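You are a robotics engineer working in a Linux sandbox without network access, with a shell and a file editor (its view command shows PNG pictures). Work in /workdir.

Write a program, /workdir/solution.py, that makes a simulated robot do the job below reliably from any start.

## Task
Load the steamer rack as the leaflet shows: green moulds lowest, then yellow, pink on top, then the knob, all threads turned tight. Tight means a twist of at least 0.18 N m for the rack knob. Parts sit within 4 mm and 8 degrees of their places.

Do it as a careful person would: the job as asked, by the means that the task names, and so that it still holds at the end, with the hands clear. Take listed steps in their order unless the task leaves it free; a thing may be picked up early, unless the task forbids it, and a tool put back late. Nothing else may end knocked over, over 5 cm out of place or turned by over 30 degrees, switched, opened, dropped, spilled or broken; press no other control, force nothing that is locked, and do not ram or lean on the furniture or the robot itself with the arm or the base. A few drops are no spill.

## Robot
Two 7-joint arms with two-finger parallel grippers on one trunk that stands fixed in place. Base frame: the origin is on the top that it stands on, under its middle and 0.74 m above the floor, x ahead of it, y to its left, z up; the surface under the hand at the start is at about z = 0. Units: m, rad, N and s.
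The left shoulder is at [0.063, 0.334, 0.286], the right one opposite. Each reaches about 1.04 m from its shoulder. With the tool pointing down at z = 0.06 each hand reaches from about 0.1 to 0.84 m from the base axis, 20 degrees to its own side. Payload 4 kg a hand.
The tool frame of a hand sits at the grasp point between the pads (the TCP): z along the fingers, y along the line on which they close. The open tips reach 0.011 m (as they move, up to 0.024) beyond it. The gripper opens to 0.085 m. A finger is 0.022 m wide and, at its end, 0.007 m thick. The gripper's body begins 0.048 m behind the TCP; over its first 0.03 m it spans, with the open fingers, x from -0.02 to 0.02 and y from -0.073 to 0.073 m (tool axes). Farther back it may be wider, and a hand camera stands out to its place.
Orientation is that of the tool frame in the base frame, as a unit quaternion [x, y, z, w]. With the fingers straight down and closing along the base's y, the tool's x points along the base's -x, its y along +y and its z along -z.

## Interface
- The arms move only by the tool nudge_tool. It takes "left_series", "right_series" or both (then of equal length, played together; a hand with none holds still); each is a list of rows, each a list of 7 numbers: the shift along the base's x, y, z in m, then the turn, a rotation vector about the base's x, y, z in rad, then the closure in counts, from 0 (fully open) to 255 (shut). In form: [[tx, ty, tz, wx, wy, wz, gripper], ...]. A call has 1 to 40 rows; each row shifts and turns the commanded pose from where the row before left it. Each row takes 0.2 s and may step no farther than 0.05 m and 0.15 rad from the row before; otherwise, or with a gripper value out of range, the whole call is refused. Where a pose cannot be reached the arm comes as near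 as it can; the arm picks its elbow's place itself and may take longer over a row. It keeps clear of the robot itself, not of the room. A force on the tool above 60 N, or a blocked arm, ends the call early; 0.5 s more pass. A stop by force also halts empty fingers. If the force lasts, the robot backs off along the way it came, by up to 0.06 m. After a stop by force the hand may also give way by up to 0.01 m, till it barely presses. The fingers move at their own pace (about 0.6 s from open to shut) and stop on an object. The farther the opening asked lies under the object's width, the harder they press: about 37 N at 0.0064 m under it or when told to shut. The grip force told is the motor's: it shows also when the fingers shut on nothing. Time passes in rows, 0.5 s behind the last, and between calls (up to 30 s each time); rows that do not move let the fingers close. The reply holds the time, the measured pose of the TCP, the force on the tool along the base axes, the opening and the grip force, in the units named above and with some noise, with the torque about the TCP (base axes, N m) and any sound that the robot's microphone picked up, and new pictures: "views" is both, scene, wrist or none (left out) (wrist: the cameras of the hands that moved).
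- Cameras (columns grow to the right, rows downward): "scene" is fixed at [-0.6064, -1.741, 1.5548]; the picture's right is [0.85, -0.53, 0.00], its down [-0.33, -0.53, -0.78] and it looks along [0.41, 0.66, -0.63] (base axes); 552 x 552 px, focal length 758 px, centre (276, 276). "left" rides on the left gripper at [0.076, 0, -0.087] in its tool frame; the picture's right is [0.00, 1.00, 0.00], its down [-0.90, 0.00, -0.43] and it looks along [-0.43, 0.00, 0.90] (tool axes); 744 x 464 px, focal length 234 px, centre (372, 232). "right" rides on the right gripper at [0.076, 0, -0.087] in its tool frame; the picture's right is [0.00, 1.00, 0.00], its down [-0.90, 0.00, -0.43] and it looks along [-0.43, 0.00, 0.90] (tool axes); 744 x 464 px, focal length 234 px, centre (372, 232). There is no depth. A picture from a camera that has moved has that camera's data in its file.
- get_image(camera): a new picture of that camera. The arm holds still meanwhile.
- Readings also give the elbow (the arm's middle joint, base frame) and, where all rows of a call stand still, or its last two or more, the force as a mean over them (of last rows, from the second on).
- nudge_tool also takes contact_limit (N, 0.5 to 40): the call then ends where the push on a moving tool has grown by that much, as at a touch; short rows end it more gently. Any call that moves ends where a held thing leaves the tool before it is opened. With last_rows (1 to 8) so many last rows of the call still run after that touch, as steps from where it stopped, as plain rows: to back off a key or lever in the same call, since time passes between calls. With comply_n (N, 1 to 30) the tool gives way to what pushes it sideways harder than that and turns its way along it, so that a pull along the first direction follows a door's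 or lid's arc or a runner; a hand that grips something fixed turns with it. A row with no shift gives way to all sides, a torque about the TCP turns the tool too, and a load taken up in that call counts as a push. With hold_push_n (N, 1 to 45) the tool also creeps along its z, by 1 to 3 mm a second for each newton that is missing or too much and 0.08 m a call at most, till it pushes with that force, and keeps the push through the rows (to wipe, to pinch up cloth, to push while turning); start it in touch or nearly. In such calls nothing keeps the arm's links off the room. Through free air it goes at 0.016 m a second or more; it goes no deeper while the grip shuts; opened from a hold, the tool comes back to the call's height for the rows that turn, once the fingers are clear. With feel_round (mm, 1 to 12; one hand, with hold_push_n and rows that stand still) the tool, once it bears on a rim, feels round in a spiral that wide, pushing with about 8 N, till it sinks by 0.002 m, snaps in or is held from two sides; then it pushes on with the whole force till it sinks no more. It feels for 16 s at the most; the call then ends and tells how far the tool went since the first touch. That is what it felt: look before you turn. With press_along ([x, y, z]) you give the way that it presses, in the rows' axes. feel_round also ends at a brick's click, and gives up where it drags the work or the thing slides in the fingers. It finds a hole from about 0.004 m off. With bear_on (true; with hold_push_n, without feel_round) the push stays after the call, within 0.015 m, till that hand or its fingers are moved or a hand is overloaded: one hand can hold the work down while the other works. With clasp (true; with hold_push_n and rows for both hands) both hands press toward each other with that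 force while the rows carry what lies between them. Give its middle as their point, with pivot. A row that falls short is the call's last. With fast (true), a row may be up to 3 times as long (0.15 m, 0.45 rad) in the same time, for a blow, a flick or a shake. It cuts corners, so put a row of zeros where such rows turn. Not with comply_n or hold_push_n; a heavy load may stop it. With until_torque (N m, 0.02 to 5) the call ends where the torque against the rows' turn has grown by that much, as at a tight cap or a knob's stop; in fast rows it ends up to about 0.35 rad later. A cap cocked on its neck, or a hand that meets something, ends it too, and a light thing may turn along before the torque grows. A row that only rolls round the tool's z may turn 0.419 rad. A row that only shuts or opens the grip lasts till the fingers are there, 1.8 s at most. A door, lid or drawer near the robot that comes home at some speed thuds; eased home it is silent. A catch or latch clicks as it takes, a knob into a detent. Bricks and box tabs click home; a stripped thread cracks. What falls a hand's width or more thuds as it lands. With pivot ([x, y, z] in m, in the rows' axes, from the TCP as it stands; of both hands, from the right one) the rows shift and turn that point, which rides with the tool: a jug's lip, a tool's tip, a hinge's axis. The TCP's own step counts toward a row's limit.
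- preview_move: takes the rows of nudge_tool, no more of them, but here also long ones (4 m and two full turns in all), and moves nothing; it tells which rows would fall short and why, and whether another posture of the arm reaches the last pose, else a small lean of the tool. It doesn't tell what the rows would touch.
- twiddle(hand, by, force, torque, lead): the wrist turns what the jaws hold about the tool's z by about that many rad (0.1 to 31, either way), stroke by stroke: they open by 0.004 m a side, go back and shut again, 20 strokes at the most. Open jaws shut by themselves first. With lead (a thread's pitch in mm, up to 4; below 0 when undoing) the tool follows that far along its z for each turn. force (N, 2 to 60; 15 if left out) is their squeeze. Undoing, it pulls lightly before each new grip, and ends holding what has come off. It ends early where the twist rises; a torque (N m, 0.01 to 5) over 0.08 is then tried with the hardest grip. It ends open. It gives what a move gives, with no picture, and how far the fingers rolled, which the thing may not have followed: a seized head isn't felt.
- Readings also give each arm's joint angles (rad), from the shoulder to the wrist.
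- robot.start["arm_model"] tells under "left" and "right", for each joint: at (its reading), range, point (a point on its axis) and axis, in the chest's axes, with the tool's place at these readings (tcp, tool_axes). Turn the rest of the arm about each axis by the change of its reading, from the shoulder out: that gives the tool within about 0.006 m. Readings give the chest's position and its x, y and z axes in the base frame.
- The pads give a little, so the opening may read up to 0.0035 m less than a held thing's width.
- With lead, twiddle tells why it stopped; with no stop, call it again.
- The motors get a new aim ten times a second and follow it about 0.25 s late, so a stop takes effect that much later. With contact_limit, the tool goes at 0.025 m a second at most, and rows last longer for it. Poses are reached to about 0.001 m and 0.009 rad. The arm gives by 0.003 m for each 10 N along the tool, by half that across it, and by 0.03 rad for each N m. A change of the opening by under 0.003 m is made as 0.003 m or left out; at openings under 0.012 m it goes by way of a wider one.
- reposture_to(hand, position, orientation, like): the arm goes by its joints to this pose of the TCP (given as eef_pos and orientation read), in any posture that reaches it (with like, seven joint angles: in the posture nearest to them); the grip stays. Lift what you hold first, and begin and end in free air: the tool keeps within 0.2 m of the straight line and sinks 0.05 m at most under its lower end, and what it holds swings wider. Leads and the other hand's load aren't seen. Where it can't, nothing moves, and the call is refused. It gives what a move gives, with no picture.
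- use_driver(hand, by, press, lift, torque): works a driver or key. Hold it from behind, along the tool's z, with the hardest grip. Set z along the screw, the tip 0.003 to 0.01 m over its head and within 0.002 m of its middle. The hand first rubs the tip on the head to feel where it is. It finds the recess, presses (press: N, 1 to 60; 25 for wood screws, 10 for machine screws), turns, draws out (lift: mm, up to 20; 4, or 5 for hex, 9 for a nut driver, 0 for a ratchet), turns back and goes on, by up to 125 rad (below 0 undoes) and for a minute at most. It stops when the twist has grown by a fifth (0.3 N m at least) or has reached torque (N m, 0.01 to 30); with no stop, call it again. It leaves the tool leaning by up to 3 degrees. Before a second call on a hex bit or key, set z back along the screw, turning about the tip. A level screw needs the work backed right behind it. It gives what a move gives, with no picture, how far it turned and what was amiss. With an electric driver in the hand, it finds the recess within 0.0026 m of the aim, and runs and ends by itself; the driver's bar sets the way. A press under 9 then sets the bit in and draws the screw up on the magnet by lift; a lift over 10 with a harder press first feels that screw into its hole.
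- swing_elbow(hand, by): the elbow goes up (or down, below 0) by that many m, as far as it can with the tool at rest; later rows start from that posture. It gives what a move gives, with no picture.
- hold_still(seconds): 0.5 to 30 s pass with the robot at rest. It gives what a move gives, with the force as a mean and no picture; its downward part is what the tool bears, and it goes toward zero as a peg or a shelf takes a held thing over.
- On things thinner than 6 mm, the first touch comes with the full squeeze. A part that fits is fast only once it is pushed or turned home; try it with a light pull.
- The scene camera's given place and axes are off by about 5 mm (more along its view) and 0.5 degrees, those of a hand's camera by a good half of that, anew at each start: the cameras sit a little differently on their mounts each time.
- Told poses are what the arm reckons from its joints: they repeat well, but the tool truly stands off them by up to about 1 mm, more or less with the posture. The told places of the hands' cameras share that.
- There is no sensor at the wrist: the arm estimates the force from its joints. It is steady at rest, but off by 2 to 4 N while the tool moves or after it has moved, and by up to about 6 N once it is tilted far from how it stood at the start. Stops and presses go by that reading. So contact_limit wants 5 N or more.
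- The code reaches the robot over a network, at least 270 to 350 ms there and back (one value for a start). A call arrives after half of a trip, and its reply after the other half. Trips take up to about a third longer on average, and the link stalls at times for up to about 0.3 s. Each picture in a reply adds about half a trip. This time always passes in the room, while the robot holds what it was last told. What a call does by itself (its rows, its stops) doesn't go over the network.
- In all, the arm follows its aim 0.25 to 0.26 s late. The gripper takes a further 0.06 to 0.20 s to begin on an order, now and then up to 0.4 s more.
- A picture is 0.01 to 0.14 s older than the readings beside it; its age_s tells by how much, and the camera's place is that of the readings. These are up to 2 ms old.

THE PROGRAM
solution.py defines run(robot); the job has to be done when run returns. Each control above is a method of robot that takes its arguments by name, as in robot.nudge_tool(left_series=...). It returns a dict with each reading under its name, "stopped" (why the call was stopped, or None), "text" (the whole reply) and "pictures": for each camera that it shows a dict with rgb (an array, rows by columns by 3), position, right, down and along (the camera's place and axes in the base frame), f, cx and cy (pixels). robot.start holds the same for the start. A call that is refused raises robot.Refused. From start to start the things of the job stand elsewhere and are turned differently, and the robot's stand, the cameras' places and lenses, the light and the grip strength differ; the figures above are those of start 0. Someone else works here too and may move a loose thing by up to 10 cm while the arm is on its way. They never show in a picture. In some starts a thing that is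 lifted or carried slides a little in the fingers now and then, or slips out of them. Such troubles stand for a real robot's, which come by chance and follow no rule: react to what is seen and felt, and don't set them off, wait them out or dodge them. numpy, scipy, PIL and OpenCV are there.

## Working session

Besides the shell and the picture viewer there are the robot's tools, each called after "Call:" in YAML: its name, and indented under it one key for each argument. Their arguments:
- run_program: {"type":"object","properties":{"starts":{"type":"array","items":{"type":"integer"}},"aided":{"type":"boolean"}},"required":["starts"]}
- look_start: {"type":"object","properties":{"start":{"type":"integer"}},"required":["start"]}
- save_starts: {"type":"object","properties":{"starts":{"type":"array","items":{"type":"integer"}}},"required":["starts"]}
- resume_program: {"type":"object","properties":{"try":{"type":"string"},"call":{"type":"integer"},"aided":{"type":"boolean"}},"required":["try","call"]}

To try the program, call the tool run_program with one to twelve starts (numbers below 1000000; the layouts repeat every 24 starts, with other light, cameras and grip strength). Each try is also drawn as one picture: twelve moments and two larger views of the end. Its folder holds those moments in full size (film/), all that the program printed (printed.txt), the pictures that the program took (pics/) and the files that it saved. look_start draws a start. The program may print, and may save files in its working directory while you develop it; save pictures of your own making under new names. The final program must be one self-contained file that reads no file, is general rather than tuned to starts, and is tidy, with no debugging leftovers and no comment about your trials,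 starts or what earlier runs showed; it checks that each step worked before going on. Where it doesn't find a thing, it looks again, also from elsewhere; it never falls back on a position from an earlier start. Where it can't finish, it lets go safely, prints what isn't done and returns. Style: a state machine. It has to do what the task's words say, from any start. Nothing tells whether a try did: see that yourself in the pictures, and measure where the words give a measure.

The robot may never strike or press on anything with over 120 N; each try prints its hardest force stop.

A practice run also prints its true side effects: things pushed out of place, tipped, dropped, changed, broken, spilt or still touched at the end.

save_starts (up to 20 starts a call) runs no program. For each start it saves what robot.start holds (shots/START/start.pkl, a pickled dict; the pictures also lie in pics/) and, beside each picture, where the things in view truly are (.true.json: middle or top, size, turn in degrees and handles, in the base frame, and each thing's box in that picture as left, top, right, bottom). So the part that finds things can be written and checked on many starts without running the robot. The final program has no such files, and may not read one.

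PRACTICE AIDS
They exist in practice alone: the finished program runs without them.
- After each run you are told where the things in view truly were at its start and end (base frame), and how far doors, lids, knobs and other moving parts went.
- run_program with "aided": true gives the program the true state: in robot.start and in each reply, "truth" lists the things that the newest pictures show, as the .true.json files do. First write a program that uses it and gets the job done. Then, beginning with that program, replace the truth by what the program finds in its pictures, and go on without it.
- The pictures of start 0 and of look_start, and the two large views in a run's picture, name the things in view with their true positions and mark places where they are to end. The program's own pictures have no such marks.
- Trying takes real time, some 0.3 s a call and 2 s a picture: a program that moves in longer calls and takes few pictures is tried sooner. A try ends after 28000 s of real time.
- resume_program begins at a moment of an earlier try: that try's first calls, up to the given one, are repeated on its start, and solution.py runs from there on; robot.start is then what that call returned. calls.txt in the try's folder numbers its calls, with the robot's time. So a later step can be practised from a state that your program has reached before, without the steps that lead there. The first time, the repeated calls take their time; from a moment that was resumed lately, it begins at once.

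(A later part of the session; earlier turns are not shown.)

Call:
run_program:
  starts: [51,53,54,56,57,58,59,61,63,64,66,67]
  aided: true

```text
start 51: the program ran to its end; ended at 980 s after 398 calls; force stops 0; side effects: none; picture: runs/029_start51/film.png
truly, at the start (base frame, m): steamer rack foot middle [0.328, -0.22, 0.081], turned -95.0 degrees; steamer plate middle [0.292, 0.166, 0.014], turned -90.0 degrees; green cake mould middle [0.358, -0.44, 0.021], turned -90.0 degrees; green cake mould middle [0.261, -0.35, 0.021], turned 79.0 degrees; green cake mould middle [0.436, -0.518, 0.021], turned -90.0 degrees; rack spacer middle [0.469, 0.189, 0.017], turned 179.0 degrees; steamer plate middle [0.291, 0.002, 0.014], turned -90.0 degrees; yellow cake mould middle [0.171, -0.445, 0.017], turned -96.0 degrees; yellow cake mould middle [0.358, -0.362, 0.021], turned -90.0 degrees; yellow cake mould middle [0.436, -0.44, 0.021], turned -90.0 degrees; rack spacer middle [0.512, 0.294, 0.013], turned 59.0 degrees; steamer plate middle [0.432, 0.083, 0.014], turned -90.0 degrees; pink cake mould middle [0.28, -0.44, 0.021], turned -90.0 degrees; pink cake mould middle [0.358, -0.518, 0.021], turned -90.0 degrees; pink cake mould middle [0.436, -0.362, 0.021], turned -90.0 degrees; rack knob middle [0.451, -0.188, 0.02], turned 101.0 degrees
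truly, at the end (base frame, m): steamer rack foot middle [0.328, -0.221, 0.081], turned -96.0 degrees; steamer plate middle [0.329, -0.221, 0.136], turned 151.0 degrees; green cake mould middle [0.305, -0.181, 0.036], turned 179.0 degrees; steamer plate middle [0.328, -0.221, 0.044], turned 149.0 degrees; yellow cake mould middle [0.307, -0.181, 0.082], turned -92.0 degrees; steamer plate middle [0.328, -0.221, 0.09], turned 148.0 degrees; pink cake mould middle [0.375, -0.22, 0.128], turned -47.0 degrees; pink cake mould middle [0.306, -0.182, 0.128], turned -32.0 degrees; pink cake mould middle [0.307, -0.261, 0.128], turned -79.0 degrees; rack knob middle [0.328, -0.221, 0.166], turned 135.0 degrees; rack tray middle [0.361, 0.084, 0.007], turned -90.0 degrees; red tea towel middle [0.347, -0.675, 0.018], its own corners [[0.403, -0.617, 0.001], [0.441, -0.661, 0.001], [0.25, -0.761, 0.001], [0.28, -0.559, 0.01]], 24% lying open; mould tray middle [0.358, -0.44, 0.007], turned -90.0 degrees
approach: the spacer is not where it was
The rack is loaded and its knob is tight.

start 53: the program ran to its end; ended at 1021 s after 401 calls; force stops 0; side effects: none; picture: runs/029_start53/film.png
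truly, at the start (base frame, m): steamer rack foot middle [0.401, 0.001, 0.081], turned -87.0 degrees; steamer plate middle [0.308, 0.367, 0.014], turned -90.0 degrees; green cake mould middle [0.358, -0.24, 0.021], turned -90.0 degrees; green cake mould middle [0.28, -0.162, 0.021], turned -90.0 degrees; green cake mould middle [0.436, -0.318, 0.021], turned -90.0 degrees; rack spacer middle [0.407, 0.516, 0.013], turned 163.0 degrees; steamer plate middle [0.308, 0.203, 0.014], turned -90.0 degrees; yellow cake mould middle [0.358, -0.162, 0.021], turned -90.0 degrees; yellow cake mould middle [0.451, -0.236, 0.021], turned -30.0 degrees; rack spacer middle [0.438, 0.402, 0.017], turned -1.0 degrees; steamer plate middle [0.449, 0.285, 0.014], turned -90.0 degrees; pink cake mould middle [0.162, -0.307, 0.017], turned 119.0 degrees; pink cake mould middle [0.358, -0.318, 0.021], turned -90.0 degrees; pink cake mould middle [0.436, -0.162, 0.021], turned -90.0 degrees; rack knob middle [0.426, 0.158, 0.024], turned 126.0 degrees; steamer leaflet middle [0.617, -0.296, 0.133], turned -87.0 degrees
truly, at the end (base frame, m): steamer rack foot middle [0.403, -0.001, 0.081], turned -88.0 degrees; steamer plate middle [0.403, 0.0, 0.136], turned 25.0 degrees; green cake mould middle [0.377, -0.038, 0.036], turned -91.0 degrees; steamer plate middle [0.403, 0.0, 0.044], turned -95.0 degrees; yellow cake mould middle [0.376, -0.038, 0.082], turned -15.0 degrees; steamer plate middle [0.402, -0.001, 0.09], turned -95.0 degrees; pink cake mould middle [0.448, -0.004, 0.128], turned 71.0 degrees; pink cake mould middle [0.384, 0.04, 0.128], turned -49.0 degrees; pink cake mould middle [0.376, -0.037, 0.128], turned -94.0 degrees; rack knob middle [0.403, -0.001, 0.166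], turned 134.0 degrees; rack tray middle [0.378, 0.285, 0.007], turned -90.0 degrees; red tea towel middle [0.347, -0.475, 0.018], its own corners [[0.403, -0.417, 0.001], [0.441, -0.461, 0.001], [0.25, -0.561, 0.001], [0.28, -0.359, 0.01]], 24% lying open
The rack is loaded and its knob is tight.

start 54: the program ran to its end; ended at 562 s after 246 calls; force stops 0; side effects: none; picture: runs/029_start54/film.png
truly, at the start (base frame, m): steamer rack foot middle [0.19, 0.004, 0.081], turned 113.0 degrees; steamer plate middle [0.208, 0.367, 0.014], turned -90.0 degrees; green cake mould middle [0.258, -0.24, 0.021], turned -90.0 degrees; green cake mould middle [0.181, -0.185, 0.021], turned 99.0 degrees; green cake mould middle [0.336, -0.318, 0.021], turned -90.0 degrees; rack spacer middle [0.37, 0.534, 0.013], turned 178.0 degrees; steamer plate middle [0.208, 0.203, 0.014], turned -90.0 degrees; yellow cake mould middle [-0.019, -0.25, 0.017], turned -4.0 degrees; yellow cake mould middle [0.258, -0.162, 0.021], turned -90.0 degrees; yellow cake mould middle [0.336, -0.24, 0.021], turned -90.0 degrees; rack spacer middle [0.353, 0.48, 0.013], turned -75.0 degrees; steamer plate middle [0.349, 0.285, 0.014], turned -90.0 degrees; pink cake mould middle [0.059, -0.204, 0.017], turned -2.0 degrees; pink cake mould middle [0.258, -0.318, 0.021], turned -90.0 degrees; pink cake mould middle [0.336, -0.162, 0.021], turned -90.0 degrees; rack knob middle [0.352, 0.138, 0.024], turned -125.0 degrees
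truly, at the end (base frame, m): rack spacer middle [0.37, 0.534, 0.013], turned 178.0 degrees; yellow cake mould middle [-0.028, -0.246, 0.017], turned -5.0 degrees; yellow cake mould middle [0.195, -0.041, 0.082], turned -60.0 degrees; steamer plate middle [0.19, 0.005, 0.09], turned -173.0 degrees; pink cake mould middle [0.059, -0.204, 0.017], turned -2.0 degrees; pink cake mould middle [0.258, -0.318, 0.021], turned -90.0 degrees; pink cake mould middle [0.336, -0.162, 0.021], turned -90.0 degrees; red tea towel middle [0.247, -0.475, 0.018], its own corners [[0.303, -0.417, 0.001], [0.341, -0.461, 0.001], [0.15, -0.561, 0.001], [0.179, -0.359, 0.01]], 24% lying open; mould tray middle [0.258, -0.24, 0.007], turned -90.0 degrees
grasp: the yellow mould is not in the fingers
carry: the left hand did not arrive: stopped in row 3 (left hand): the held thing left the tool; the commanded pose is now the measured one
choose: the left hand did not arrive: it fell short
grasp: the left hand did not arrive: it fell short
choose: the left hand did not arrive: it fell short
choose: the left hand did not arrive: it fell short
choose: the left hand did not arrive: it fell short
choose: the left hand did not arrive: it fell short
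choose: the left hand did not arrive: it fell short
choose: the left hand did not arrive: it fell short
Not done: yellow mould, spacer, plate, pink mould, pink mould, pink mould, knob
parking: the left hand did not arrive: it fell short

start 56: the program ran to its end; ended at 955 s after 383 calls; force stops 0; side effects: none; picture: runs/029_start56/film.png
truly, at the start (base frame, m): steamer rack foot middle [0.404, -0.005, 0.081], turned 57.0 degrees; steamer plate middle [0.292, 0.364, 0.014], turned -88.0 degrees; green cake mould middle [0.358, -0.24, 0.021], turned -90.0 degrees; green cake mould middle [0.27, -0.159, 0.021], turned 7.0 degrees; green cake mould middle [0.436, -0.318, 0.021], turned -90.0 degrees; rack spacer middle [0.403, 0.537, 0.013], turned 153.0 degrees; steamer plate middle [0.299, 0.2, 0.014], turned -88.0 degrees; yellow cake mould middle [0.157, -0.282, 0.017], turned 107.0 degrees; yellow cake mould middle [0.358, -0.162, 0.021], turned -90.0 degrees; yellow cake mould middle [0.436, -0.24, 0.021], turned -90.0 degrees; rack spacer middle [0.49, 0.431, 0.017], turned 145.0 degrees; steamer plate middle [0.436, 0.287, 0.014], turned -88.0 degrees; pink cake mould middle [0.28, -0.24, 0.021], turned -90.0 degrees; pink cake mould middle [0.358, -0.318, 0.021], turned -90.0 degrees; pink cake mould middle [0.436, -0.162, 0.021], turned -90.0 degrees; rack knob middle [0.455, 0.168, 0.024], turned -88.0 degrees
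truly, at the end (base frame, m): steamer rack foot middle [0.404, -0.007, 0.081], turned 57.0 degrees; steamer plate middle [0.403, -0.007, 0.136], turned 123.0 degrees; green cake mould middle [0.37, -0.037, 0.036], turned -94.0 degrees; green cake mould middle [0.447, -0.022, 0.036], turned -66.0 degrees; steamer plate middle [0.404, -0.007, 0.044], turned -110.0 degrees; yellow cake mould middle [0.447, -0.022, 0.082], turned 62.0 degrees; yellow cake mould middle [0.368, -0.036, 0.082], turned -77.0 degrees; steamer plate middle [0.404, -0.007, 0.09], turned -109.0 degrees; pink cake mould middle [0.444, -0.028, 0.128], turned -81.0 degrees; pink cake mould middle [0.364, -0.032, 0.128], turned -48.0 degrees; pink cake mould middle [0.4, 0.039, 0.128], turned -82.0 degrees; rack knob middle [0.404, -0.007, 0.166], turned -129.0 degrees; rack tray middle [0.366, 0.284, 0.007], turned -88.0 degrees; red tea towel middle [0.347, -0.475, 0.018], its own corners [[0.403, -0.417, 0.001], [0.441, -0.461, 0.001], [0.25, -0.561, 0.001], [0.279, -0.359, 0.01]], 24% lying open
The rack is loaded and its knob is tight.

start 57: the program ran to its end; ended at 972 s after 392 calls; force stops 0; side effects: none; picture: runs/029_start57/film.png
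truly, at the start (base frame, m): steamer rack foot middle [0.377, -0.216, 0.081], turned 87.0 degrees; steamer plate middle [0.268, 0.164, 0.014], turned -83.0 degrees; green cake mould middle [0.358, -0.44, 0.021], turned -90.0 degrees; green cake mould middle [0.28, -0.362, 0.021], turned -90.0 degrees; green cake mould middle [0.436, -0.518, 0.021], turned -90.0 degrees; rack spacer middle [0.439, 0.256, 0.017], turned -174.0 degrees; steamer plate middle [0.289, 0.001, 0.014], turned -83.0 degrees; yellow cake mould middle [0.28, -0.518, 0.021], turned -90.0 degrees; yellow cake mould middle [0.358, -0.362, 0.021], turned -90.0 degrees; yellow cake mould middle [0.436, -0.44, 0.021], turned -90.0 degrees; rack spacer middle [0.466, 0.215, 0.017], turned -127.0 degrees; steamer plate middle [0.418, 0.101, 0.014], turned -83.0 degrees; pink cake mould middle [0.195, -0.498, 0.017], turned -141.0 degrees; pink cake mould middle [0.358, -0.518, 0.021], turned -90.0 degrees; pink cake mould middle [0.436, -0.362, 0.021], turned -90.0 degrees; rack knob middle [0.448, -0.016, 0.024], turned -83.0 degrees
truly, at the end (base frame, m): steamer rack foot middle [0.377, -0.217, 0.081], turned 87.0 degrees; steamer plate middle [0.378, -0.217, 0.136], turned -90.0 degrees; green cake mould middle [0.355, -0.256, 0.036], turned -109.0 degrees; steamer plate middle [0.377, -0.217, 0.044], turned -90.0 degrees; yellow cake mould middle [0.423, -0.218, 0.082], turned -62.0 degrees; yellow cake mould middle [0.354, -0.256, 0.082], turned -91.0 degrees; steamer plate middle [0.378, -0.217, 0.09], turned -91.0 degrees; pink cake mould middle [0.356, -0.177, 0.128], turned -68.0 degrees; pink cake mould middle [0.355, -0.256, 0.128], turned -46.0 degrees; pink cake mould middle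 [0.424, -0.216, 0.128], turned -122.0 degrees; rack knob middle [0.377, -0.217, 0.166], turned -125.0 degrees; rack tray middle [0.348, 0.092, 0.007], turned -83.0 degrees; red tea towel middle [0.347, -0.675, 0.018], its own corners [[0.403, -0.617, 0.001], [0.44, -0.661, 0.001], [0.25, -0.761, 0.001], [0.279, -0.559, 0.01]], 24% lying open; mould tray middle [0.358, -0.44, 0.007], turned -90.0 degrees
The rack is loaded and its knob is tight.

start 58: the program ran to its end; ended at 810 s after 334 calls; force stops 0; side effects: none; picture: runs/029_start58/film.png
truly, at the start (base frame, m): steamer rack foot middle [0.296, -0.196, 0.081], turned -54.0 degrees; steamer plate middle [0.29, 0.168, 0.014], turned -89.0 degrees; green cake mould middle [0.358, -0.44, 0.021], turned -90.0 degrees; green cake mould middle [0.285, -0.349, 0.021], turned -156.0 degrees; green cake mould middle [0.436, -0.518, 0.021], turned -90.0 degrees; rack spacer middle [0.418, 0.233, 0.017], turned 101.0 degrees; steamer plate middle [0.292, 0.004, 0.014], turned -89.0 degrees; yellow cake mould middle [0.175, -0.413, 0.017], turned -45.0 degrees; yellow cake mould middle [0.358, -0.362, 0.021], turned -90.0 degrees; yellow cake mould middle [0.436, -0.44, 0.021], turned -90.0 degrees; rack spacer middle [0.474, 0.209, 0.017], turned -89.0 degrees; steamer plate middle [0.432, 0.087, 0.014], turned -89.0 degrees; pink cake mould middle [0.259, -0.462, 0.021], turned -3.0 degrees; pink cake mould middle [0.358, -0.518, 0.021], turned -90.0 degrees; pink cake mould middle [0.461, -0.368, 0.021], turned 8.0 degrees; rack knob middle [0.447, -0.057, 0.024], turned -139.0 degrees
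truly, at the end (base frame, m): steamer rack foot middle [0.296, -0.196, 0.081], turned -54.0 degrees; steamer plate middle [0.296, -0.195, 0.136], turned 151.0 degrees; green cake mould middle [0.276, -0.153, 0.036], turned 23.0 degrees; green cake mould middle [0.34, -0.201, 0.036], turned -114.0 degrees; green cake mould middle [0.269, -0.233, 0.036], turned -30.0 degrees; steamer plate middle [0.295, -0.196, 0.044], turned -95.0 degrees; yellow cake mould middle [0.277, -0.155, 0.082], turned 104.0 degrees; steamer plate middle [0.296, -0.196, 0.09], turned 145.0 degrees; pink cake mould middle [0.272, -0.156, 0.128], turned 70.0 degrees; pink cake mould middle [0.434, -0.397, 0.03], turned -39.0 degrees; rack knob middle [0.447, -0.057, 0.024], turned -139.0 degrees; rack tray middle [0.361, 0.086, 0.007], turned -89.0 degrees; red tea towel middle [0.347, -0.675, 0.018], its own corners [[0.403, -0.617, 0.001], [0.44, -0.661, 0.001], [0.25, -0.761, 0.001], [0.279, -0.559, 0.01]], 24% lying open; mould tray middle [0.358, -0.44, 0.007], turned -90.0 degrees
approach: the yellow mould is not where it was
carry: the right hand did not arrive: stopped in row 3 (right hand): the held thing left the tool; the commanded pose is now the measured one
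not found: pink mould
Not done: pink mould, knob

start 59: the program ran to its end; ended at 1007 s after 411 calls; force stops 0; side effects: none; picture: runs/029_start59/film.png
truly, at the start (base frame, m): steamer rack foot middle [0.286, -0.156, 0.081], turned -16.0 degrees; steamer plate middle [0.254, 0.215, 0.014], turned -91.0 degrees; green cake mould middle [0.308, -0.39, 0.021], turned -90.0 degrees; green cake mould middle [0.212, -0.293, 0.021], turned 82.0 degrees; green cake mould middle [0.386, -0.468, 0.021], turned -90.0 degrees; rack spacer middle [0.393, 0.332, 0.013], turned 63.0 degrees; steamer plate middle [0.252, 0.051, 0.014], turned -91.0 degrees; yellow cake mould middle [0.23, -0.468, 0.021], turned -90.0 degrees; yellow cake mould middle [0.308, -0.312, 0.021], turned -90.0 degrees; yellow cake mould middle [0.386, -0.39, 0.021], turned -90.0 degrees; rack spacer middle [0.372, 0.259, 0.017], turned -95.0 degrees; steamer plate middle [0.394, 0.13, 0.014], turned -91.0 degrees; pink cake mould middle [0.23, -0.39, 0.021], turned -90.0 degrees; pink cake mould middle [0.308, -0.468, 0.021], turned -90.0 degrees; pink cake mould middle [0.386, -0.312, 0.021], turned -90.0 degrees; rack knob middle [0.427, -0.158, 0.02], turned 74.0 degrees
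truly, at the end (base frame, m): steamer rack foot middle [0.286, -0.157, 0.081], turned -17.0 degrees; steamer plate middle [0.287, -0.158, 0.136], turned 148.0 degrees; green cake mould middle [0.263, -0.197, 0.036], turned -46.0 degrees; steamer plate middle [0.287, -0.157, 0.044], turned 150.0 degrees; yellow cake mould middle [0.261, -0.196, 0.082], turned -61.0 degrees; steamer plate middle [0.286, -0.157, 0.09], turned 148.0 degrees; pink cake mould middle [0.332, -0.159, 0.128], turned -47.0 degrees; pink cake mould middle [0.265, -0.118, 0.128], turned -32.0 degrees; pink cake mould middle [0.261, -0.197, 0.128], turned -18.0 degrees; rack knob middle [0.286, -0.157, 0.166], turned 124.0 degrees; red tea towel middle [0.297, -0.625, 0.018], its own corners [[0.353, -0.567, 0.001], [0.39, -0.611, 0.001], [0.2, -0.711, 0.001], [0.229, -0.509, 0.01]], 24% lying open; rack tray middle [0.323, 0.132, 0.007], turned -91.0 degrees; mould tray middle [0.308, -0.39, 0.007], turned -90.0 degrees
carry: the right elbow did not swing: it fell short
The rack is loaded and its knob is tight.

start 61: the program ran to its end; ended at 1017 s after 408 calls; force stops 0; side effects: none; picture: runs/029_start61/film.png
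truly, at the start (base frame, m): steamer rack foot middle [0.419, 0.007, 0.081], turned -179.0 degrees; steamer plate middle [0.274, 0.364, 0.014], turned -90.0 degrees; green cake mould middle [0.358, -0.24, 0.021], turned -90.0 degrees; green cake mould middle [0.28, -0.162, 0.021], turned -90.0 degrees; green cake mould middle [0.436, -0.318, 0.021], turned -90.0 degrees; rack spacer middle [0.39, 0.421, 0.017], turned 119.0 degrees; steamer plate middle [0.273, 0.2, 0.014], turned -90.0 degrees; yellow cake mould middle [0.201, -0.35, 0.017], turned -60.0 degrees; yellow cake mould middle [0.358, -0.162, 0.021], turned -90.0 degrees; yellow cake mould middle [0.436, -0.24, 0.021], turned -90.0 degrees; rack spacer middle [0.441, 0.521, 0.013], turned -134.0 degrees; steamer plate middle [0.414, 0.281, 0.014], turned -90.0 degrees; pink cake mould middle [0.167, -0.24, 0.017], turned -28.0 degrees; pink cake mould middle [0.358, -0.318, 0.021], turned -90.0 degrees; pink cake mould middle [0.46, -0.138, 0.021], turned 25.0 degrees; rack knob middle [0.418, 0.136, 0.024], turned 27.0 degrees
truly, at the end (base frame, m): steamer rack foot middle [0.419, 0.007, 0.081], turned -179.0 degrees; steamer plate middle [0.419, 0.006, 0.136], turned 150.0 degrees; green cake mould middle [0.394, -0.031, 0.036], turned -154.0 degrees; green cake mould middle [0.466, 0.004, 0.036], turned -120.0 degrees; green cake mould middle [0.4, 0.048, 0.036], turned -60.0 degrees; steamer plate middle [0.42, 0.007, 0.044], turned -93.0 degrees; yellow cake mould middle [0.398, -0.031, 0.083], turned -93.0 degrees; yellow cake mould middle [0.395, 0.046, 0.082], turned -75.0 degrees; yellow cake mould middle [0.465, 0.009, 0.082], turned -19.0 degrees; steamer plate middle [0.42, 0.008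, 0.09], turned -88.0 degrees; pink cake mould middle [0.465, 0.006, 0.128], turned -75.0 degrees; pink cake mould middle [0.397, 0.045, 0.128], turned -51.0 degrees; pink cake mould middle [0.396, -0.033, 0.128], turned 37.0 degrees; rack knob middle [0.419, 0.007, 0.166], turned 60.0 degrees; rack tray middle [0.343, 0.282, 0.007], turned -90.0 degrees; red tea towel middle [0.347, -0.475, 0.018], its own corners [[0.403, -0.417, 0.001], [0.441, -0.461, 0.001], [0.25, -0.561, 0.001], [0.28, -0.359, 0.01]], 24% lying open
grasp: the green mould is not in the fingers
carry: the right hand did not arrive: stopped in row 4 (right hand): the held thing left the tool; the commanded pose is now the measured one
The rack is loaded and its knob is tight.

start 63: the program ran to its end; ended at 1027 s after 424 calls; force stops 0; side effects: none; picture: runs/029_start63/film.png
truly, at the start (base frame, m): steamer rack foot middle [0.307, -0.163, 0.081], turned -91.0 degrees; steamer plate middle [0.258, 0.217, 0.014], turned -90.0 degrees; green cake mould middle [0.322, -0.382, 0.021], turned -90.0 degrees; green cake mould middle [0.219, -0.3, 0.021], turned 98.0 degrees; green cake mould middle [0.4, -0.461, 0.021], turned -90.0 degrees; rack spacer middle [0.392, 0.242, 0.017], turned 87.0 degrees; steamer plate middle [0.258, 0.053, 0.014], turned -90.0 degrees; yellow cake mould middle [0.124, -0.424, 0.017], turned 53.0 degrees; yellow cake mould middle [0.322, -0.304, 0.021], turned -90.0 degrees; yellow cake mould middle [0.4, -0.383, 0.021], turned -90.0 degrees; rack spacer middle [0.335, 0.364, 0.013], turned 30.0 degrees; steamer plate middle [0.399, 0.135, 0.014], turned -90.0 degrees; pink cake mould middle [0.245, -0.374, 0.021], turned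 -10.0 degrees; pink cake mould middle [0.322, -0.46, 0.021], turned -90.0 degrees; pink cake mould middle [0.4, -0.305, 0.021], turned -90.0 degrees; rack knob middle [0.427, -0.106, 0.02], turned 64.0 degrees
truly, at the end (base frame, m): steamer rack foot middle [0.308, -0.164, 0.081], turned -91.0 degrees; steamer plate middle [0.307, -0.164, 0.136], turned 138.0 degrees; green cake mould middle [0.354, -0.163, 0.036], turned 112.0 degrees; green cake mould middle [0.285, -0.202, 0.036], turned -30.0 degrees; steamer plate middle [0.308, -0.163, 0.044], turned 150.0 degrees; yellow cake mould middle [0.283, -0.2, 0.082], turned 70.0 degrees; steamer plate middle [0.308, -0.163, 0.09], turned 146.0 degrees; pink cake mould middle [0.294, -0.12, 0.128], turned 41.0 degrees; pink cake mould middle [0.351, -0.174, 0.128], turned -7.0 degrees; pink cake mould middle [0.277, -0.198, 0.128], turned -124.0 degrees; rack knob middle [0.308, -0.164, 0.166], turned 157.0 degrees; red tea towel middle [0.297, -0.625, 0.018], its own corners [[0.353, -0.567, 0.001], [0.391, -0.611, 0.001], [0.2, -0.711, 0.001], [0.23, -0.51, 0.01]], 24% lying open; rack tray middle [0.328, 0.135, 0.007], turned -90.0 degrees; mould tray middle [0.322, -0.382, 0.007], turned -90.0 degrees
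carry: the right hand did not arrive: stopped in row 9 (right hand): the held thing left the tool; the commanded pose is now the measured one
The rack is loaded and its knob is tight.

start 64: the program ran to its end; ended at 1008 s after 392 calls; force stops 0; side effects: none; picture: runs/029_start64/film.png
truly, at the start (base frame, m): steamer rack foot middle [0.304, -0.205, 0.081], turned -81.0 degrees; steamer plate middle [0.28, 0.162, 0.014], turned -91.0 degrees; green cake mould middle [0.367, -0.432, 0.021], turned -89.0 degrees; green cake mould middle [0.288, -0.355, 0.021], turned -89.0 degrees; green cake mould middle [0.447, -0.509, 0.021], turned -89.0 degrees; steamer plate middle [0.279, -0.002, 0.014], turned -91.0 degrees; yellow cake mould middle [0.15, -0.426, 0.017], turned 4.0 degrees; yellow cake mould middle [0.366, -0.354, 0.021], turned -89.0 degrees; yellow cake mould middle [0.445, -0.431, 0.021], turned -89.0 degrees; rack spacer middle [0.423, 0.324, 0.013], turned 111.0 degrees; steamer plate middle [0.421, 0.078, 0.014], turned -91.0 degrees; pink cake mould middle [0.155, -0.528, 0.017], turned 86.0 degrees; pink cake mould middle [0.369, -0.51, 0.021], turned -89.0 degrees; pink cake mould middle [0.444, -0.353, 0.021], turned -89.0 degrees; rack knob middle [0.433, -0.042, 0.024], turned -91.0 degrees; mould tray middle [0.367, -0.432, 0.007], turned -89.0 degrees
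truly, at the end (base frame, m): steamer rack foot middle [0.304, -0.205, 0.081], turned -81.0 degrees; steamer plate middle [0.303, -0.205, 0.136], turned 144.0 degrees; green cake mould middle [0.35, -0.207, 0.036], turned -60.0 degrees; green cake mould middle [0.28, -0.245, 0.036], turned -14.0 degrees; steamer plate middle [0.304, -0.205, 0.044], turned -92.0 degrees; yellow cake mould middle [0.279, -0.243, 0.082], turned -61.0 degrees; steamer plate middle [0.303, -0.205, 0.09], turned 147.0 degrees; pink cake mould middle [0.348, -0.209, 0.128], turned 173.0 degrees; pink cake mould middle [0.285, -0.163, 0.128], turned -32.0 degrees; pink cake mould middle [0.276, -0.241, 0.128], turned 73.0 degrees; rack knob middle [0.304, -0.205, 0.166], turned -132.0 degrees; red tea towel middle [0.347, -0.675, 0.018], its own corners [[0.403, -0.617, 0.001], [0.441, -0.661, 0.001], [0.25, -0.761, 0.001], [0.28, -0.56, 0.01]], 24% lying open; rack tray middle [0.35, 0.079, 0.007], turned -91.0 degrees; mould tray middle [0.367, -0.432, 0.007], turned -89.0 degrees
The rack is loaded and its knob is tight.

start 66: the program ran to its end; ended at 1005 s after 398 calls; force stops 0; side effects: none; picture: runs/029_start66/film.png
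truly, at the start (base frame, m): steamer rack foot middle [0.377, 0.002, 0.081], turned -100.0 degrees; steamer plate middle [0.303, 0.361, 0.014], turned -92.0 degrees; green cake mould middle [0.369, -0.235, 0.021], turned -89.0 degrees; green cake mould middle [0.289, -0.159, 0.021], turned -89.0 degrees; green cake mould middle [0.448, -0.312, 0.021], turned -89.0 degrees; rack spacer middle [0.429, 0.499, 0.013], turned -153.0 degrees; steamer plate middle [0.297, 0.197, 0.014], turned -92.0 degrees; yellow cake mould middle [0.176, -0.251, 0.017], turned 42.0 degrees; yellow cake mould middle [0.367, -0.157, 0.021], turned -89.0 degrees; yellow cake mould middle [0.447, -0.234, 0.021], turned -89.0 degrees; rack spacer middle [0.279, 0.513, 0.013], turned -177.0 degrees; steamer plate middle [0.441, 0.274, 0.014], turned -92.0 degrees; pink cake mould middle [0.291, -0.237, 0.021], turned -89.0 degrees; pink cake mould middle [0.37, -0.313, 0.021], turned -89.0 degrees; pink cake mould middle [0.445, -0.156, 0.021], turned -89.0 degrees; rack knob middle [0.42, 0.164, 0.024], turned -7.0 degrees
truly, at the end (base frame, m): steamer rack foot middle [0.377, 0.002, 0.081], turned -100.0 degrees; steamer plate middle [0.377, 0.002, 0.136], turned 143.0 degrees; steamer plate middle [0.376, 0.002, 0.044], turned -91.0 degrees; steamer plate middle [0.376, 0.002, 0.09], turned -92.0 degrees; pink cake mould middle [0.422, -0.003, 0.128], turned -77.0 degrees; pink cake mould middle [0.358, 0.045, 0.128], turned -62.0 degrees; pink cake mould middle [0.349, -0.034, 0.128], turned -77.0 degrees; rack knob middle [0.377, 0.002, 0.166], turned -44.0 degrees; rack tray middle [0.37, 0.277, 0.007], turned -92.0 degrees; red tea towel middle [0.347, -0.475, 0.018], its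 own corners [[0.403, -0.417, 0.001], [0.441, -0.461, 0.001], [0.25, -0.561, 0.001], [0.279, -0.358, 0.01]], 24% lying open
The rack is loaded and its knob is tight.

start 67: the program ran to its end; ended at 1000 s after 407 calls; force stops 0; side effects: none; picture: runs/029_start67/film.png
truly, at the start (base frame, m): steamer rack foot middle [0.405, -0.006, 0.081], turned 176.0 degrees; steamer plate middle [0.308, 0.367, 0.014], turned -90.0 degrees; green cake mould middle [0.358, -0.24, 0.021], turned -90.0 degrees; green cake mould middle [0.28, -0.162, 0.021], turned -90.0 degrees; green cake mould middle [0.436, -0.318, 0.021], turned -90.0 degrees; rack spacer middle [0.455, 0.556, 0.013], turned -176.0 degrees; steamer plate middle [0.308, 0.203, 0.014], turned -90.0 degrees; yellow cake mould middle [0.28, -0.318, 0.021], turned -90.0 degrees; yellow cake mould middle [0.358, -0.162, 0.021], turned -90.0 degrees; yellow cake mould middle [0.436, -0.24, 0.021], turned -90.0 degrees; rack spacer middle [0.492, 0.407, 0.017], turned -90.0 degrees; steamer plate middle [0.449, 0.285, 0.014], turned -90.0 degrees; pink cake mould middle [0.175, -0.265, 0.017], turned 30.0 degrees; pink cake mould middle [0.358, -0.318, 0.021], turned -90.0 degrees; pink cake mould middle [0.454, -0.147, 0.021], turned -150.0 degrees; rack knob middle [0.443, 0.166, 0.024], turned 100.0 degrees
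truly, at the end (base frame, m): steamer rack foot middle [0.406, -0.007, 0.081], turned 176.0 degrees; steamer plate middle [0.406, -0.007, 0.136], turned 143.0 degrees; steamer plate middle [0.405, -0.007, 0.09], turned -93.0 degrees; pink cake mould middle [0.387, 0.036, 0.128], turned 13.0 degrees; pink cake mould middle [0.453, -0.012, 0.128], turned -66.0 degrees; pink cake mould middle [0.378, -0.044, 0.128], turned -139.0 degrees; rack knob middle [0.406, -0.007, 0.166], turned 58.0 degrees; rack tray middle [0.378, 0.285, 0.007], turned -90.0 degrees; red tea towel middle [0.347, -0.475, 0.018], its own corners [[0.403, -0.417, 0.001], [0.441, -0.461, 0.001], [0.25, -0.561, 0.001], [0.28, -0.359, 0.01]], 24% lying open
approach: the left elbow did not swing: it fell short
carry: the right hand did not arrive: stopped in row 3 (right hand): the held thing left the tool; the commanded pose is now the measured one
approach: the right elbow did not swing: it fell short
The rack is loaded and its knob is tight.
```

```bash
cd /workdir && for s in 58 61 63 67; do echo "=== $s"; grep -B12 "^!! .*left the tool" runs/029_start$s/log.txt | grep -v "truth near" | cut -c1-260; done
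```

```text
=== 58
  #280 shot s052 right
  fit pink mould n1 -> [ 0.4612 -0.3695] base 0.0033 yaw -0.0 d [ 0.4  0.1 -0.7] match [0.57]
  fit pink mould n4 -> [ 0.4609 -0.3696] base 0.0034 yaw -0.0 d [-0.4 -0.1  0.1] match [0.65]
  fit pink mould n1 -> [ 0.461  -0.3695] base 0.0034 yaw -0.0 d [0.1 0.1 0. ] match [0.77]
== grasp (rack 13)
  #281 t656.6 r 5 {} pos [ 0.4594 -0.3696  0.0727] F [1.5, -1.0, -0.4] M [0.08, 0.22, 0.11] open 0.0685 grip 0.1 q [ 0.68  0.72  1.06  2.17 -1.05  0.66  0.56] stop None 
  #282 t658.5 r 2 {'contact_limit': 8} pos [ 0.4595 -0.3698  0.0475] F [-1.4, -1.3, -1.5] M [0.07, -0.16, 0.09] open 0.0685 grip 0.0 q [ 0.62  0.76  0.97  2.18 -1.15  0.6   0.64] stop None 
  #283 t659.9 r 1 {} pos [ 0.4595 -0.3697  0.0475] F [-1.2, -1.0, -0.9] M [0.05, -0.14, 0.09] open 0.0517 grip 17.8 q [ 0.62  0.76  0.97  2.18 -1.15  0.6   0.64] stop None 
== carry (rack 13)
  #284 t661.3 r 3 {} pos [ 0.46   -0.3693  0.0583] F [2.0, 0.5, -2.5] M [-0.12, 0.33, -0.03] open 0.0517 grip 17.5 q [ 0.64  0.74  1.    2.18 -1.1   0.62  0.6 ] stop None 
  #285 t662.9 r 3 {} pos [ 0.4586 -0.3692  0.1141] F [0.1, 0.1, -1.8] M [-0.13, 0.1, -0.08] open 0.0476 grip 0.0 q [ 0.76  0.65  1.17  2.13 -0.87  0.74  0.42] stop stopped in row 3 (right hand): the held thing left the tool; the commanded pose is now the measu
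!!  carry Trouble('the right hand did not arrive: stopped in row 3 (right hand): the held thing left the tool; the commanded pose is now the measured one')
=== 61
  #218 shot s042 right
  fit pink mould n1 -> [ 0.1684 -0.2403] base -0.0034 yaw 0.0 d [ 0.1  0.4 -7.4] match [0.87]
  fit pink mould n4 -> [ 0.1684 -0.2402] base -0.0043 yaw 0.0 d [-0.   0.1 -1. ] match [0.61]
  fit pink mould n1 -> [ 0.1683 -0.2406] base 0.0000 yaw 0.0 d [-0.1 -0.4  0. ] match [0.8]
== grasp (rack 11)
  #219 t523.1 r 2 {} pos [ 0.1744 -0.2402  0.0708] F [1.5, 3.1, 0.1] M [-0.17, 0.33, 0.49] open 0.068 grip 0.0 q [-0.53  1.4  -1.45  2.24  0.79  1.34  1.61] stop None 
  #220 t524.9 r 2 {'contact_limit': 8} pos [ 0.1743 -0.24    0.046 ] F [0.3, 2.8, 1.3] M [-0.03, -0.07, 0.3] open 0.068 grip 0.1 q [-0.52  1.44 -1.39  2.24  0.86  1.31  1.61] stop None 
  #221 t526.4 r 1 {} pos [ 0.1742 -0.2401  0.0458] F [0.3, 3.1, 1.1] M [-0.06, 0.03, 0.31] open 0.0517 grip 16.9 q [-0.52  1.44 -1.39  2.24  0.86  1.31  1.61] stop None 
== carry (rack 11)
  #222 t527.8 r 3 {} pos [ 0.1747 -0.2403  0.0562] F [1.5, 2.3, -1.7] M [-0.06, 0.48, 0.24] open 0.0517 grip 16.3 q [-0.52  1.43 -1.42  2.24  0.84  1.33  1.6 ] stop None 
  #223 t529.3 r 4 {} pos [ 0.175  -0.2382  0.1161] F [2.1, 3.5, -2.4] M [-0.08, 0.66, 0.41] open 0.0483 grip 0.1 q [-0.54  1.32 -1.55  2.21  0.66  1.39  1.61] stop stopped in row 4 (right hand): the held thing left the tool; the commanded pose is now the measu
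!!  carry Trouble('the right hand did not arrive: stopped in row 4 (right hand): the held thing left the tool; the commanded pose is now the measured one')
=== 63
  fit pink mould n1 -> [ 0.2452 -0.3736] base 0.0023 yaw 0.0 d [-0.3 -0.  -1.7] match [0.85]
  fit pink mould n4 -> [ 0.245  -0.3736] base 0.0039 yaw 0.0 d [-0.2 -0.   1.6] match [0.78]
  fit pink mould n1 -> [ 0.2452 -0.3735] base 0.0039 yaw 0.0 d [0.2 0.1 0. ] match [0.8]
== grasp (rack 11)
  #236 t550.3 r 2 {} pos [ 0.2512 -0.3675  0.0746] F [0.5, 1.4, 1.8] M [-0.02, 0.09, -0.05] open 0.0685 grip 0.1 q [ 0.89  0.84  0.86  2.21 -0.2   0.9  -2.23] stop None 
  #237 t552.2 r 2 {'contact_limit': 8} pos [ 0.2507 -0.368   0.0498] F [1.5, 0.2, 1.3] M [0.19, 0.13, -0.15] open 0.0685 grip 0.1 q [ 0.86  0.9   0.81  2.22 -0.25  0.84 -2.22] stop None 
  #238 t553.8 r 1 {} pos [ 0.2505 -0.3679  0.05  ] F [1.4, 0.4, 1.6] M [0.17, 0.13, -0.14] open 0.0512 grip 17.7 q [ 0.86  0.9   0.81  2.22 -0.25  0.83 -2.22] stop None 
== carry (rack 11)
  #239 t555.3 r 3 {} pos [ 0.2513 -0.3678  0.0598] F [1.1, 0.9, -1.8] M [-0.16, 0.27, -0.12] open 0.0512 grip 17.3 q [ 0.87  0.87  0.83  2.22 -0.23  0.86 -2.22] stop None 
  #240 t556.7 r 3 {} pos [ 0.2501 -0.3683  0.1159] F [2.3, 2.6, -1.2] M [-0.25, 0.43, -0.04] open 0.0512 grip 17.5 q [ 0.95  0.74  0.95  2.2  -0.12  1.   -2.25] stop None 
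  #241 t559.2 r 21 {} pos [ 0.3493 -0.3137  0.1761] F [2.1, -0.7, -0.3] M [-0.02, 0.29, -0.4] open 0.0472 grip 0.0 q [ 1.06  0.7   0.94  1.88 -0.01  1.26 -2.2 ] stop stopped in row 9 (right hand): the held thing left the tool; the commanded pose is now the mea
!!  carry Trouble('the right hand did not arrive: stopped in row 9 (right hand): the held thing left the tool; the commanded pose is now the measured one')
=== 67
  #163 shot s031 right
  fit yellow mould n1 -> [ 0.4358 -0.2397] base 0.0020 yaw 0.0 d [-0.2 -0.1 -2. ] match [0.72]
  fit yellow mould n4 -> [ 0.4358 -0.2396] base 0.0040 yaw 0.0 d [0.  0.1 2. ] match [0.6]
  fit yellow mould n1 -> [ 0.4359 -0.2397] base 0.0040 yaw 0.0 d [ 0.  -0.1  0. ] match [0.7]
== grasp (rack 8)
  #164 t391.5 r 5 {} pos [ 0.4322 -0.238   0.0747] F [0.1, 0.0, -1.1] M [-0.07, 0.06, 0.01] open 0.0684 grip 0.1 q [ 0.27  0.5  -0.1   2.15  0.46  0.42 -1.29] stop None 
  #165 t393.3 r 2 {'contact_limit': 8} pos [ 0.4322 -0.2389  0.0497] F [-0.2, 0.5, -0.9] M [-0.17, -0.04, -0.1] open 0.0684 grip 0.1 q [ 0.31  0.56 -0.04  2.18  0.49  0.33 -1.33] stop None 
  #166 t395.1 r 1 {} pos [ 0.4325 -0.2384  0.05  ] F [-0.4, -0.2, -1.9] M [-0.1, -0.06, -0.13] open 0.0514 grip 17.7 q [ 0.31  0.56 -0.04  2.17  0.49  0.33 -1.33] stop None 
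== carry (rack 8)
  #167 t396.4 r 3 {} pos [ 0.4328 -0.2391  0.0599] F [1.5, 0.5, -1.7] M [-0.17, 0.17, -0.15] open 0.0514 grip 17.5 q [ 0.29  0.53 -0.07  2.17  0.48  0.37 -1.31] stop None 
  #168 t398.1 r 3 {} pos [ 0.433  -0.2377  0.116 ] F [-0.5, -0.9, -1.8] M [0.2, -0.14, -0.07] open 0.0481 grip 0.1 q [ 0.21  0.4  -0.18  2.11  0.4   0.56 -1.24] stop stopped in row 3 (right hand): the held thing left the tool; the commanded pose is now the mea
!!  carry Trouble('the right hand did not arrive: stopped in row 3 (right hand): the held thing left the tool; the commanded pose is now the measured one')
```

```bash
cd /workdir && grep -n "^!! \|plan " runs/029_start54/log.txt | cut -c1-200; awk '/not in the fingers/{f=1} f' runs/029_start54/log.txt | grep -v "truth near" | cut -c1-330 | head -70
```

```text
44:  plan left plate [0.2069 0.2032] -> [0.1887 0.0045] az -45->-125 tilt 38 cost 1.62 legs 4 cpu 1.7
96:  plan right green mould [ 0.1802 -0.1845] -> [0.2237 0.0355] az 15->30 tilt 30 cost 1.25 legs 13 cpu 9.5
140:  plan right green mould [ 0.2571 -0.2397] -> [ 0.1971 -0.0408] az -30->-45 tilt 30 cost 0.54 legs 3 cpu 0.7
179:  plan right green mould [ 0.3351 -0.3178] -> [0.1461 0.0227] az 45->120 tilt 10 cost 1.12 legs 3 cpu 1.0
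225:  plan left spacer [0.3516 0.4781] -> [0.1894 0.0056] az -30->-120 tilt 38 cost 0.65 legs 2 cpu 0.6
272:  plan left plate [0.3476 0.2851] -> [0.1892 0.0056] az -60->-142 tilt 38 cost 0.73 legs 3 cpu 0.3
325:  plan right yellow mould [ 0.2573 -0.1615] -> [ 0.1954 -0.0391] az 60->90 tilt 10 cost 0.28 legs 4 cpu 3.3
362:  plan right yellow mould [ 0.3351 -0.2397] -> [0.2262 0.0339] az 30->75 tilt 10 cost 0.23 legs 2 cpu 2.1
375:!!  grasp Trouble('the yellow mould is not in the fingers')
387:  plan right yellow mould [ 0.2445 -0.2152] -> [0.2262 0.0339] az 45->75 tilt 20 cost 0.33 legs 2 cpu 1.8
428:  plan left yellow mould [-0.0165 -0.249 ] -> [0.1471 0.0235] az 75->-30 tilt 20 cost 1.10 legs 5 cpu 2.9
446:!!  carry Trouble('the left hand did not arrive: stopped in row 3 (left hand): the held thing left the tool; the commanded pose is now the measured one')
459:!!  choose Trouble('the left hand did not arrive: it fell short')
465:  plan left yellow mould [-0.0268 -0.2469] -> [0.1471 0.0235] az 60->0 tilt 10 cost 1.20 legs 4 cpu 2.0
477:!!  grasp Trouble('the left hand did not arrive: it fell short')
490:!!  choose Trouble('the left hand did not arrive: it fell short')
498:!!  choose Trouble('the left hand did not arrive: it fell short')
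506:!!  choose Trouble('the left hand did not arrive: it fell short')
514:!!  choose Trouble('the left hand did not arrive: it fell short')
522:!!  choose Trouble('the left hand did not arrive: it fell short')
530:!!  choose Trouble('the left hand did not arrive: it fell short')
!!  grasp Trouble('the yellow mould is not in the fingers')
PRINT grasp: the yellow mould is not in the fingers
== recover (rack 7)
  #182 t436.3 r 1 {} pos [ 0.3375 -0.2396  0.0483] F [0.3, 1.2, 0.4] M [-0.14, -0.02, 0.03] open 0.0684 grip 0.1 q [-0.44  1.08 -1.31  2.15  1.1   1.19  2.17] stop None 
  #183 t439.3 r 3 {'contact_limit': 15} pos [ 0.3378 -0.2395  0.1002] F [1.8, 1.0, 0.0] M [-0.2, 0.16, -0.05] open 0.0684 grip 0.0 q [-0.49  0.99 -1.42  2.11  0.96  1.27  2.25] stop None 
== search (rack 7)
  #184 shot s030 right
    TRUTH NEW PLACE yellow cake mould [0.244, -0.215, 0.021] -84.0 0
  fit yellow mould n1 -> [ 0.2445 -0.2152] base 0.0040 yaw -0.0 d [ 0.1 -0.3  0. ] match [0.72]
  NOTICED [('foot', [0.19, 0.006]), ('pink mould', [0.335, -0.161]), ('knob', [0.351, 0.138]), ('spacer', [0.368, 0.531]), ('pink mould', [0.257, -0.318]), ('pink mould', [0.061, -0.203]), ('plate', [0.207, 0.367]), ('yellow mould', [-0.017, -0.249]), ('yellow mould', [0.245, -0.215])]
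== choose (rack 7)
  plan right yellow mould [ 0.2445 -0.2152] -> [0.2262 0.0339] az 45->75 tilt 20 cost 0.33 legs 2 cpu 1.8
== approach (rack 7)
  #185 t443.0 r 1 {} pos [ 0.3375 -0.2394  0.0999] F [1.8, 1.2, -0.1] M [-0.22, 0.17, -0.05] open 0.0684 grip 0.0 q [-0.49  0.99 -1.42  2.11  0.96  1.27  2.25] stop None 
  #186 t446.6 r 13 {} pos [ 0.2732 -0.1873  0.1006] F [1.3, 0.5, 1.3] M [0.04, 0.09, 0.02] open 0.0684 grip 0.0 q [-0.16  1.01 -1.37  2.08  0.85  1.36  2.26] stop None 
  #187 shot s031 right
  fit yellow mould n1 -> [ 0.2438 -0.214 ] base 0.0012 yaw -0.0 d [-0.2 -0.2 -2.8] match [0.9]
  fit yellow mould n2 -> [ 0.2438 -0.2142] base 0.0018 yaw 0.0 d [-0.  -0.1  0.6] match [0.72]
  fit yellow mould n1 -> [ 0.2438 -0.2141] base 0.0018 yaw 0.0 d [0.  0.1 0. ] match [0.88]
== grasp (rack 7)
  #188 t449.2 r 4 {} pos [ 0.2461 -0.2125  0.0733] F [2.0, 1.3, 0.8] M [-0.1, 0.18, -0.11] open 0.0684 grip 0.1 q [-0.18  1.03 -1.33  2.22  0.91  1.26  2.18] stop None 
  #189 t451.0 r 2 {'contact_limit': 8} pos [ 0.2463 -0.2122  0.0485] F [1.7, 1.2, 0.8] M [-0.12, 0.2, -0.05] open 0.0684 grip 0.1 q [-0.15  1.09 -1.28  2.23  0.99  1.23  2.13] stop None 
  #190 t452.4 r 1 {} pos [ 0.2463 -0.212   0.0485] F [1.6, 1.2, 1.1] M [-0.11, 0.21, -0.04] open 0.0517 grip 18.1 q [-0.15  1.09 -1.28  2.23  0.99  1.23  2.13] stop None 
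== carry (rack 7)
  #191 t453.8 r 3 {} pos [ 0.2466 -0.2121  0.0583] F [1.0, 0.2, 0.3] M [-0.12, 0.12, -0.17] open 0.0517 grip 18.4 q [-0.16  1.07 -1.3   2.22  0.96  1.24  2.15] stop None 
  #192 t455.3 r 3 {} pos [ 0.2475 -0.2131  0.1166] F [0.5, -0.2, 0.5] M [0.01, -0.08, -0.02] open 0.0517 grip 18.4 q [-0.24  0.96 -1.44  2.17  0.8   1.34  2.24] stop None 
  #193 t458.9 r 14 {} pos [0.2267 0.0372 0.1721] F [2.1, 1.3, 0.4] M [-0.18, 0.17, 0.0] open 0.0517 grip 18.1 q [ 0.55  1.05 -1.36  1.49  0.82  1.72  2.5 ] stop None 
  #194 t460.4 r other {'by': 0.0474935500262707} pos [0.2269 0.0371 0.1725] F [2.6, -0.1, 0.0] M [-0.06, 0.24, -0.23] open 0.0517 grip 18.6 q [ 0.59  0.92 -1.16  1.49  0.68  1.6   2.63] stop None 
== align (rack 7)
  #195 shot s032 right
  fit yellow mould n1 -> [0.2258 0.0353] base 0.1258 yaw 30.0 d [0.  1.4 0. ] match [0.71]
  fit plate n1 -> [0.1895 0.0071] base 0.0800 yaw 37.4 d [-0.1  1.1  0. ] match [0.54]
  fit plate n1 -> [0.1892 0.0063] base 0.0800 yaw 37.9 d [-0.3 -0.8  0. ] match [0.57]
  disc plate (array([-0.4,  0.3]), 0.6)
  #196 t462.1 r 1 {} pos [0.2269 0.037  0.1723] F [2.7, -0.1, -0.1] M [-0.08, 0.26, -0.22] open 0.0517 grip 18.5 q [ 0.59  0.92 -1.16  1.49  0.68  1.6   2.63] stop None 
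== seat (rack 7)
  #197 t465.4 r 4 {'contact_limit': 8} pos [0.2263 0.0358 0.1108] F [1.2, -0.1, 0.4] M [0.0, 0.14, -0.07] open 0.0517 grip 18.7 q [ 0.61  1.01 -1.1   1.56  0.75  1.48  2.59] stop None 
== release (rack 7)
  #198 t466.8 r 1 {} pos [0.2264 0.0358 0.1111] F [1.2, -0.4, 0.6] M [0.02, 0.13, -0.07] open 0.0684 grip 0.0 q [ 0.61  1.01 -1.1   1.56  0.75  1.48  2.6 ] stop None 
  #199 t468.6 r 5 {} pos [0.2259 0.0357 0.2108] F [-0.4, 1.7, 0.8] M [-0.14, -0.2, -0.05] open 0.0684 grip 0.1 q [ 0.59  0.87 -1.18  1.44  0.64  1.67  2.66] stop None 
== check (rack 8)
  #200 shot s033 right
  fit plate n1 -> [0.1896 0.0058] base 0.0800 yaw 37.9 d [ 0.5 -0.6  0. ] match [0.85]
  fit plate n1 -> [0.1896 0.0058] base 0.0800 yaw 37.4 d [-0.  0.  0.] match [0.82]
  disc plate (array([ 0.4, -0.5]), -0.5)
== choose (rack 8)
  #201 t472.8 r 9 {} pos [ 0.3479 -0.0839  0.2139] F [1.7, 0.8, -0.8] M [-0.23, 0.22, -0.06] open 0.0684 grip 0.1 q [ 0.08  0.77 -1.18  1.58  0.59  1.55  2.68] stop None 
  #202 t474.4 r other {'by': -0.043716999132774714} pos [ 0.3477 -0.0834  0.2135] F [1.8, 1.1, 0.1] M [-0.18, 0.13, -0.07] open 0.0684 grip 0.1 q [ 0.04  0.9  -1.39  1.58  0.72  1.66  2.53] stop None 
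  #203 t482.3 r 35 {} pos [ 0.1299 -0.6105  0.2173] F [2.0, 1.3, 1.9] M [-0.15, 0.24, -0.14] open 0.0684 grip 0.2 q [-2.42  0.72 -1.74  2.08  0.74  1.31  2.37] stop None 
  plan left yellow mould [-0.0165 -0.249 ] -> [0.1471 0.0235] az 75->-30 tilt 20 cost 1.10 legs 5 cpu 2.9
== approach (rack 8)
  #204 t485.3 l 1 {} pos [0.3394 0.2896 0.2166] F [-0.8, -2.2, -0.7] M [0.36, -0.22, 0.32] open 0.0688 grip 0.0 q [ 0.62  0.05  0.52  2.14 -0.04  0.96 -1.82] stop None 
  #205 t493.0 l 34 {} pos [ 0.1411 -0.1559  0.1656] F [2.4, -0.6, 0.4] M [0.29, 0.5, -0.01] open 0.0688 grip 0.0 q [ 1.26  0.44 -0.27  1.85  0.35  0.62 -0.59] stop None 
  #206 t495.8 l 9 {} pos [-0.0064 -0.2096  0.0997] F [0.0, -2.2, 1.6] M [0.62, 0.14, 0.09] open 0.0688 grip 0.1 q [ 1.38  0.65 -0.42  1.83  0.54  0.4  -0.31] stop None 
  #207 t497.7 l other {'by': -0.018805648784711134} pos [-0.0065 -0.2087  0.0999] F [0.6, -0.6, 0.0] M [0.3, 0.38, -0.04] open 0.0688 grip 0.0 q [ 1.23  0.71 -0.66  1.83  0.85  0.5  -0.58] stop None 
  #208 shot s034 left
  fit yellow mould n1 -> [-0.019  -0.2492] base 0.0067 yaw -0.0 d [-0.1  0.3  2.7] match [0.9]
  fit yellow mould n4 -> [-0.019  -0.2493] base 0.0067 yaw -0.0 d [-0.  -0.   0.1] match [0.85]
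  fit yellow mould n1 -> [-0.019  -0.2493] base 0.0040 yaw -0.0 d [ 0. -0.  0.] match [0.73]
== grasp (rack 8)
  #209 t500.5 l 4 {} pos [-0.0179 -0.2424  0.0752] F [0.5, -0.2, -1.4] M [0.06, 0.25, 0.08] open 0.0688 grip 0.1 q [ 1.3   0.8  -0.61  1.73  0.87  0.5  -0.58] stop None 
  #210 t502.3 l 2 {'contact_limit': 8} pos [-0.0183 -0.2424  0.0499] F [0.7, -1.1, 0.3] M [0.32, 0.12, -0.04] open 0.0688 grip 0.0 q [ 1.33  0.84 -0.55  1.74  0.92  0.44 -0.63] stop None 
  #211 t503.9 l 1 {} pos [-0.0178 -0.2422  0.0499] F [0.4, -0.8, 0.9] M [0.28, 0.08, -0.05] open 0.0508 grip 18.9 q [ 1.33  0.84 -0.55  1.74  0.92  0.44 -0.63] stop None 
== carry (rack 8)
  #212 t505.4 l 3 {} pos [-0.0177 -0.2425  0.0599] F [-1.2, -1.5, -1.2] M [0.23, -0.02, -0.1] open 0.0508 grip 19.5 q [ 1.32  0.82 -0.57  1.74  0.9   0.46 -0.61] stop None 
  #213 t506.8 l 3 {} pos [-0.0166 -0.242   0.0869] F [0.3, 0.4, 0.1] M [-0.01, 0.12, -0.16] open 0.0484 grip 0.0 q [ 1.28  0.78 -0.63  1.72  0.85  0.52 -0.56] stop stopped in row 3 (left hand): the held thing left the tool; the commanded pose is now the measured one ['left hand out of reach, approached as far as the arm can: row
!!  carry Trouble('the left hand did not arrive: stopped in row 3 (left hand): the held thing left the tool; the commanded pose is now the measured one')
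PRINT carry: the left hand did not arrive: stopped in row 3 (left hand): the held thing left the tool; the commanded pose is now the measured one
== recover (rack 8)
  #214 t508.1 l 1 {} pos [-0.0167 -0.242   0.0867] F [0.3, 0.5, 0.2] M [0.0, 0.11, -0.18] open 0.0684 grip 0.0 q [ 1.28  0.78 -0.63  1.72  0.85  0.52 -0.56] stop None 
```

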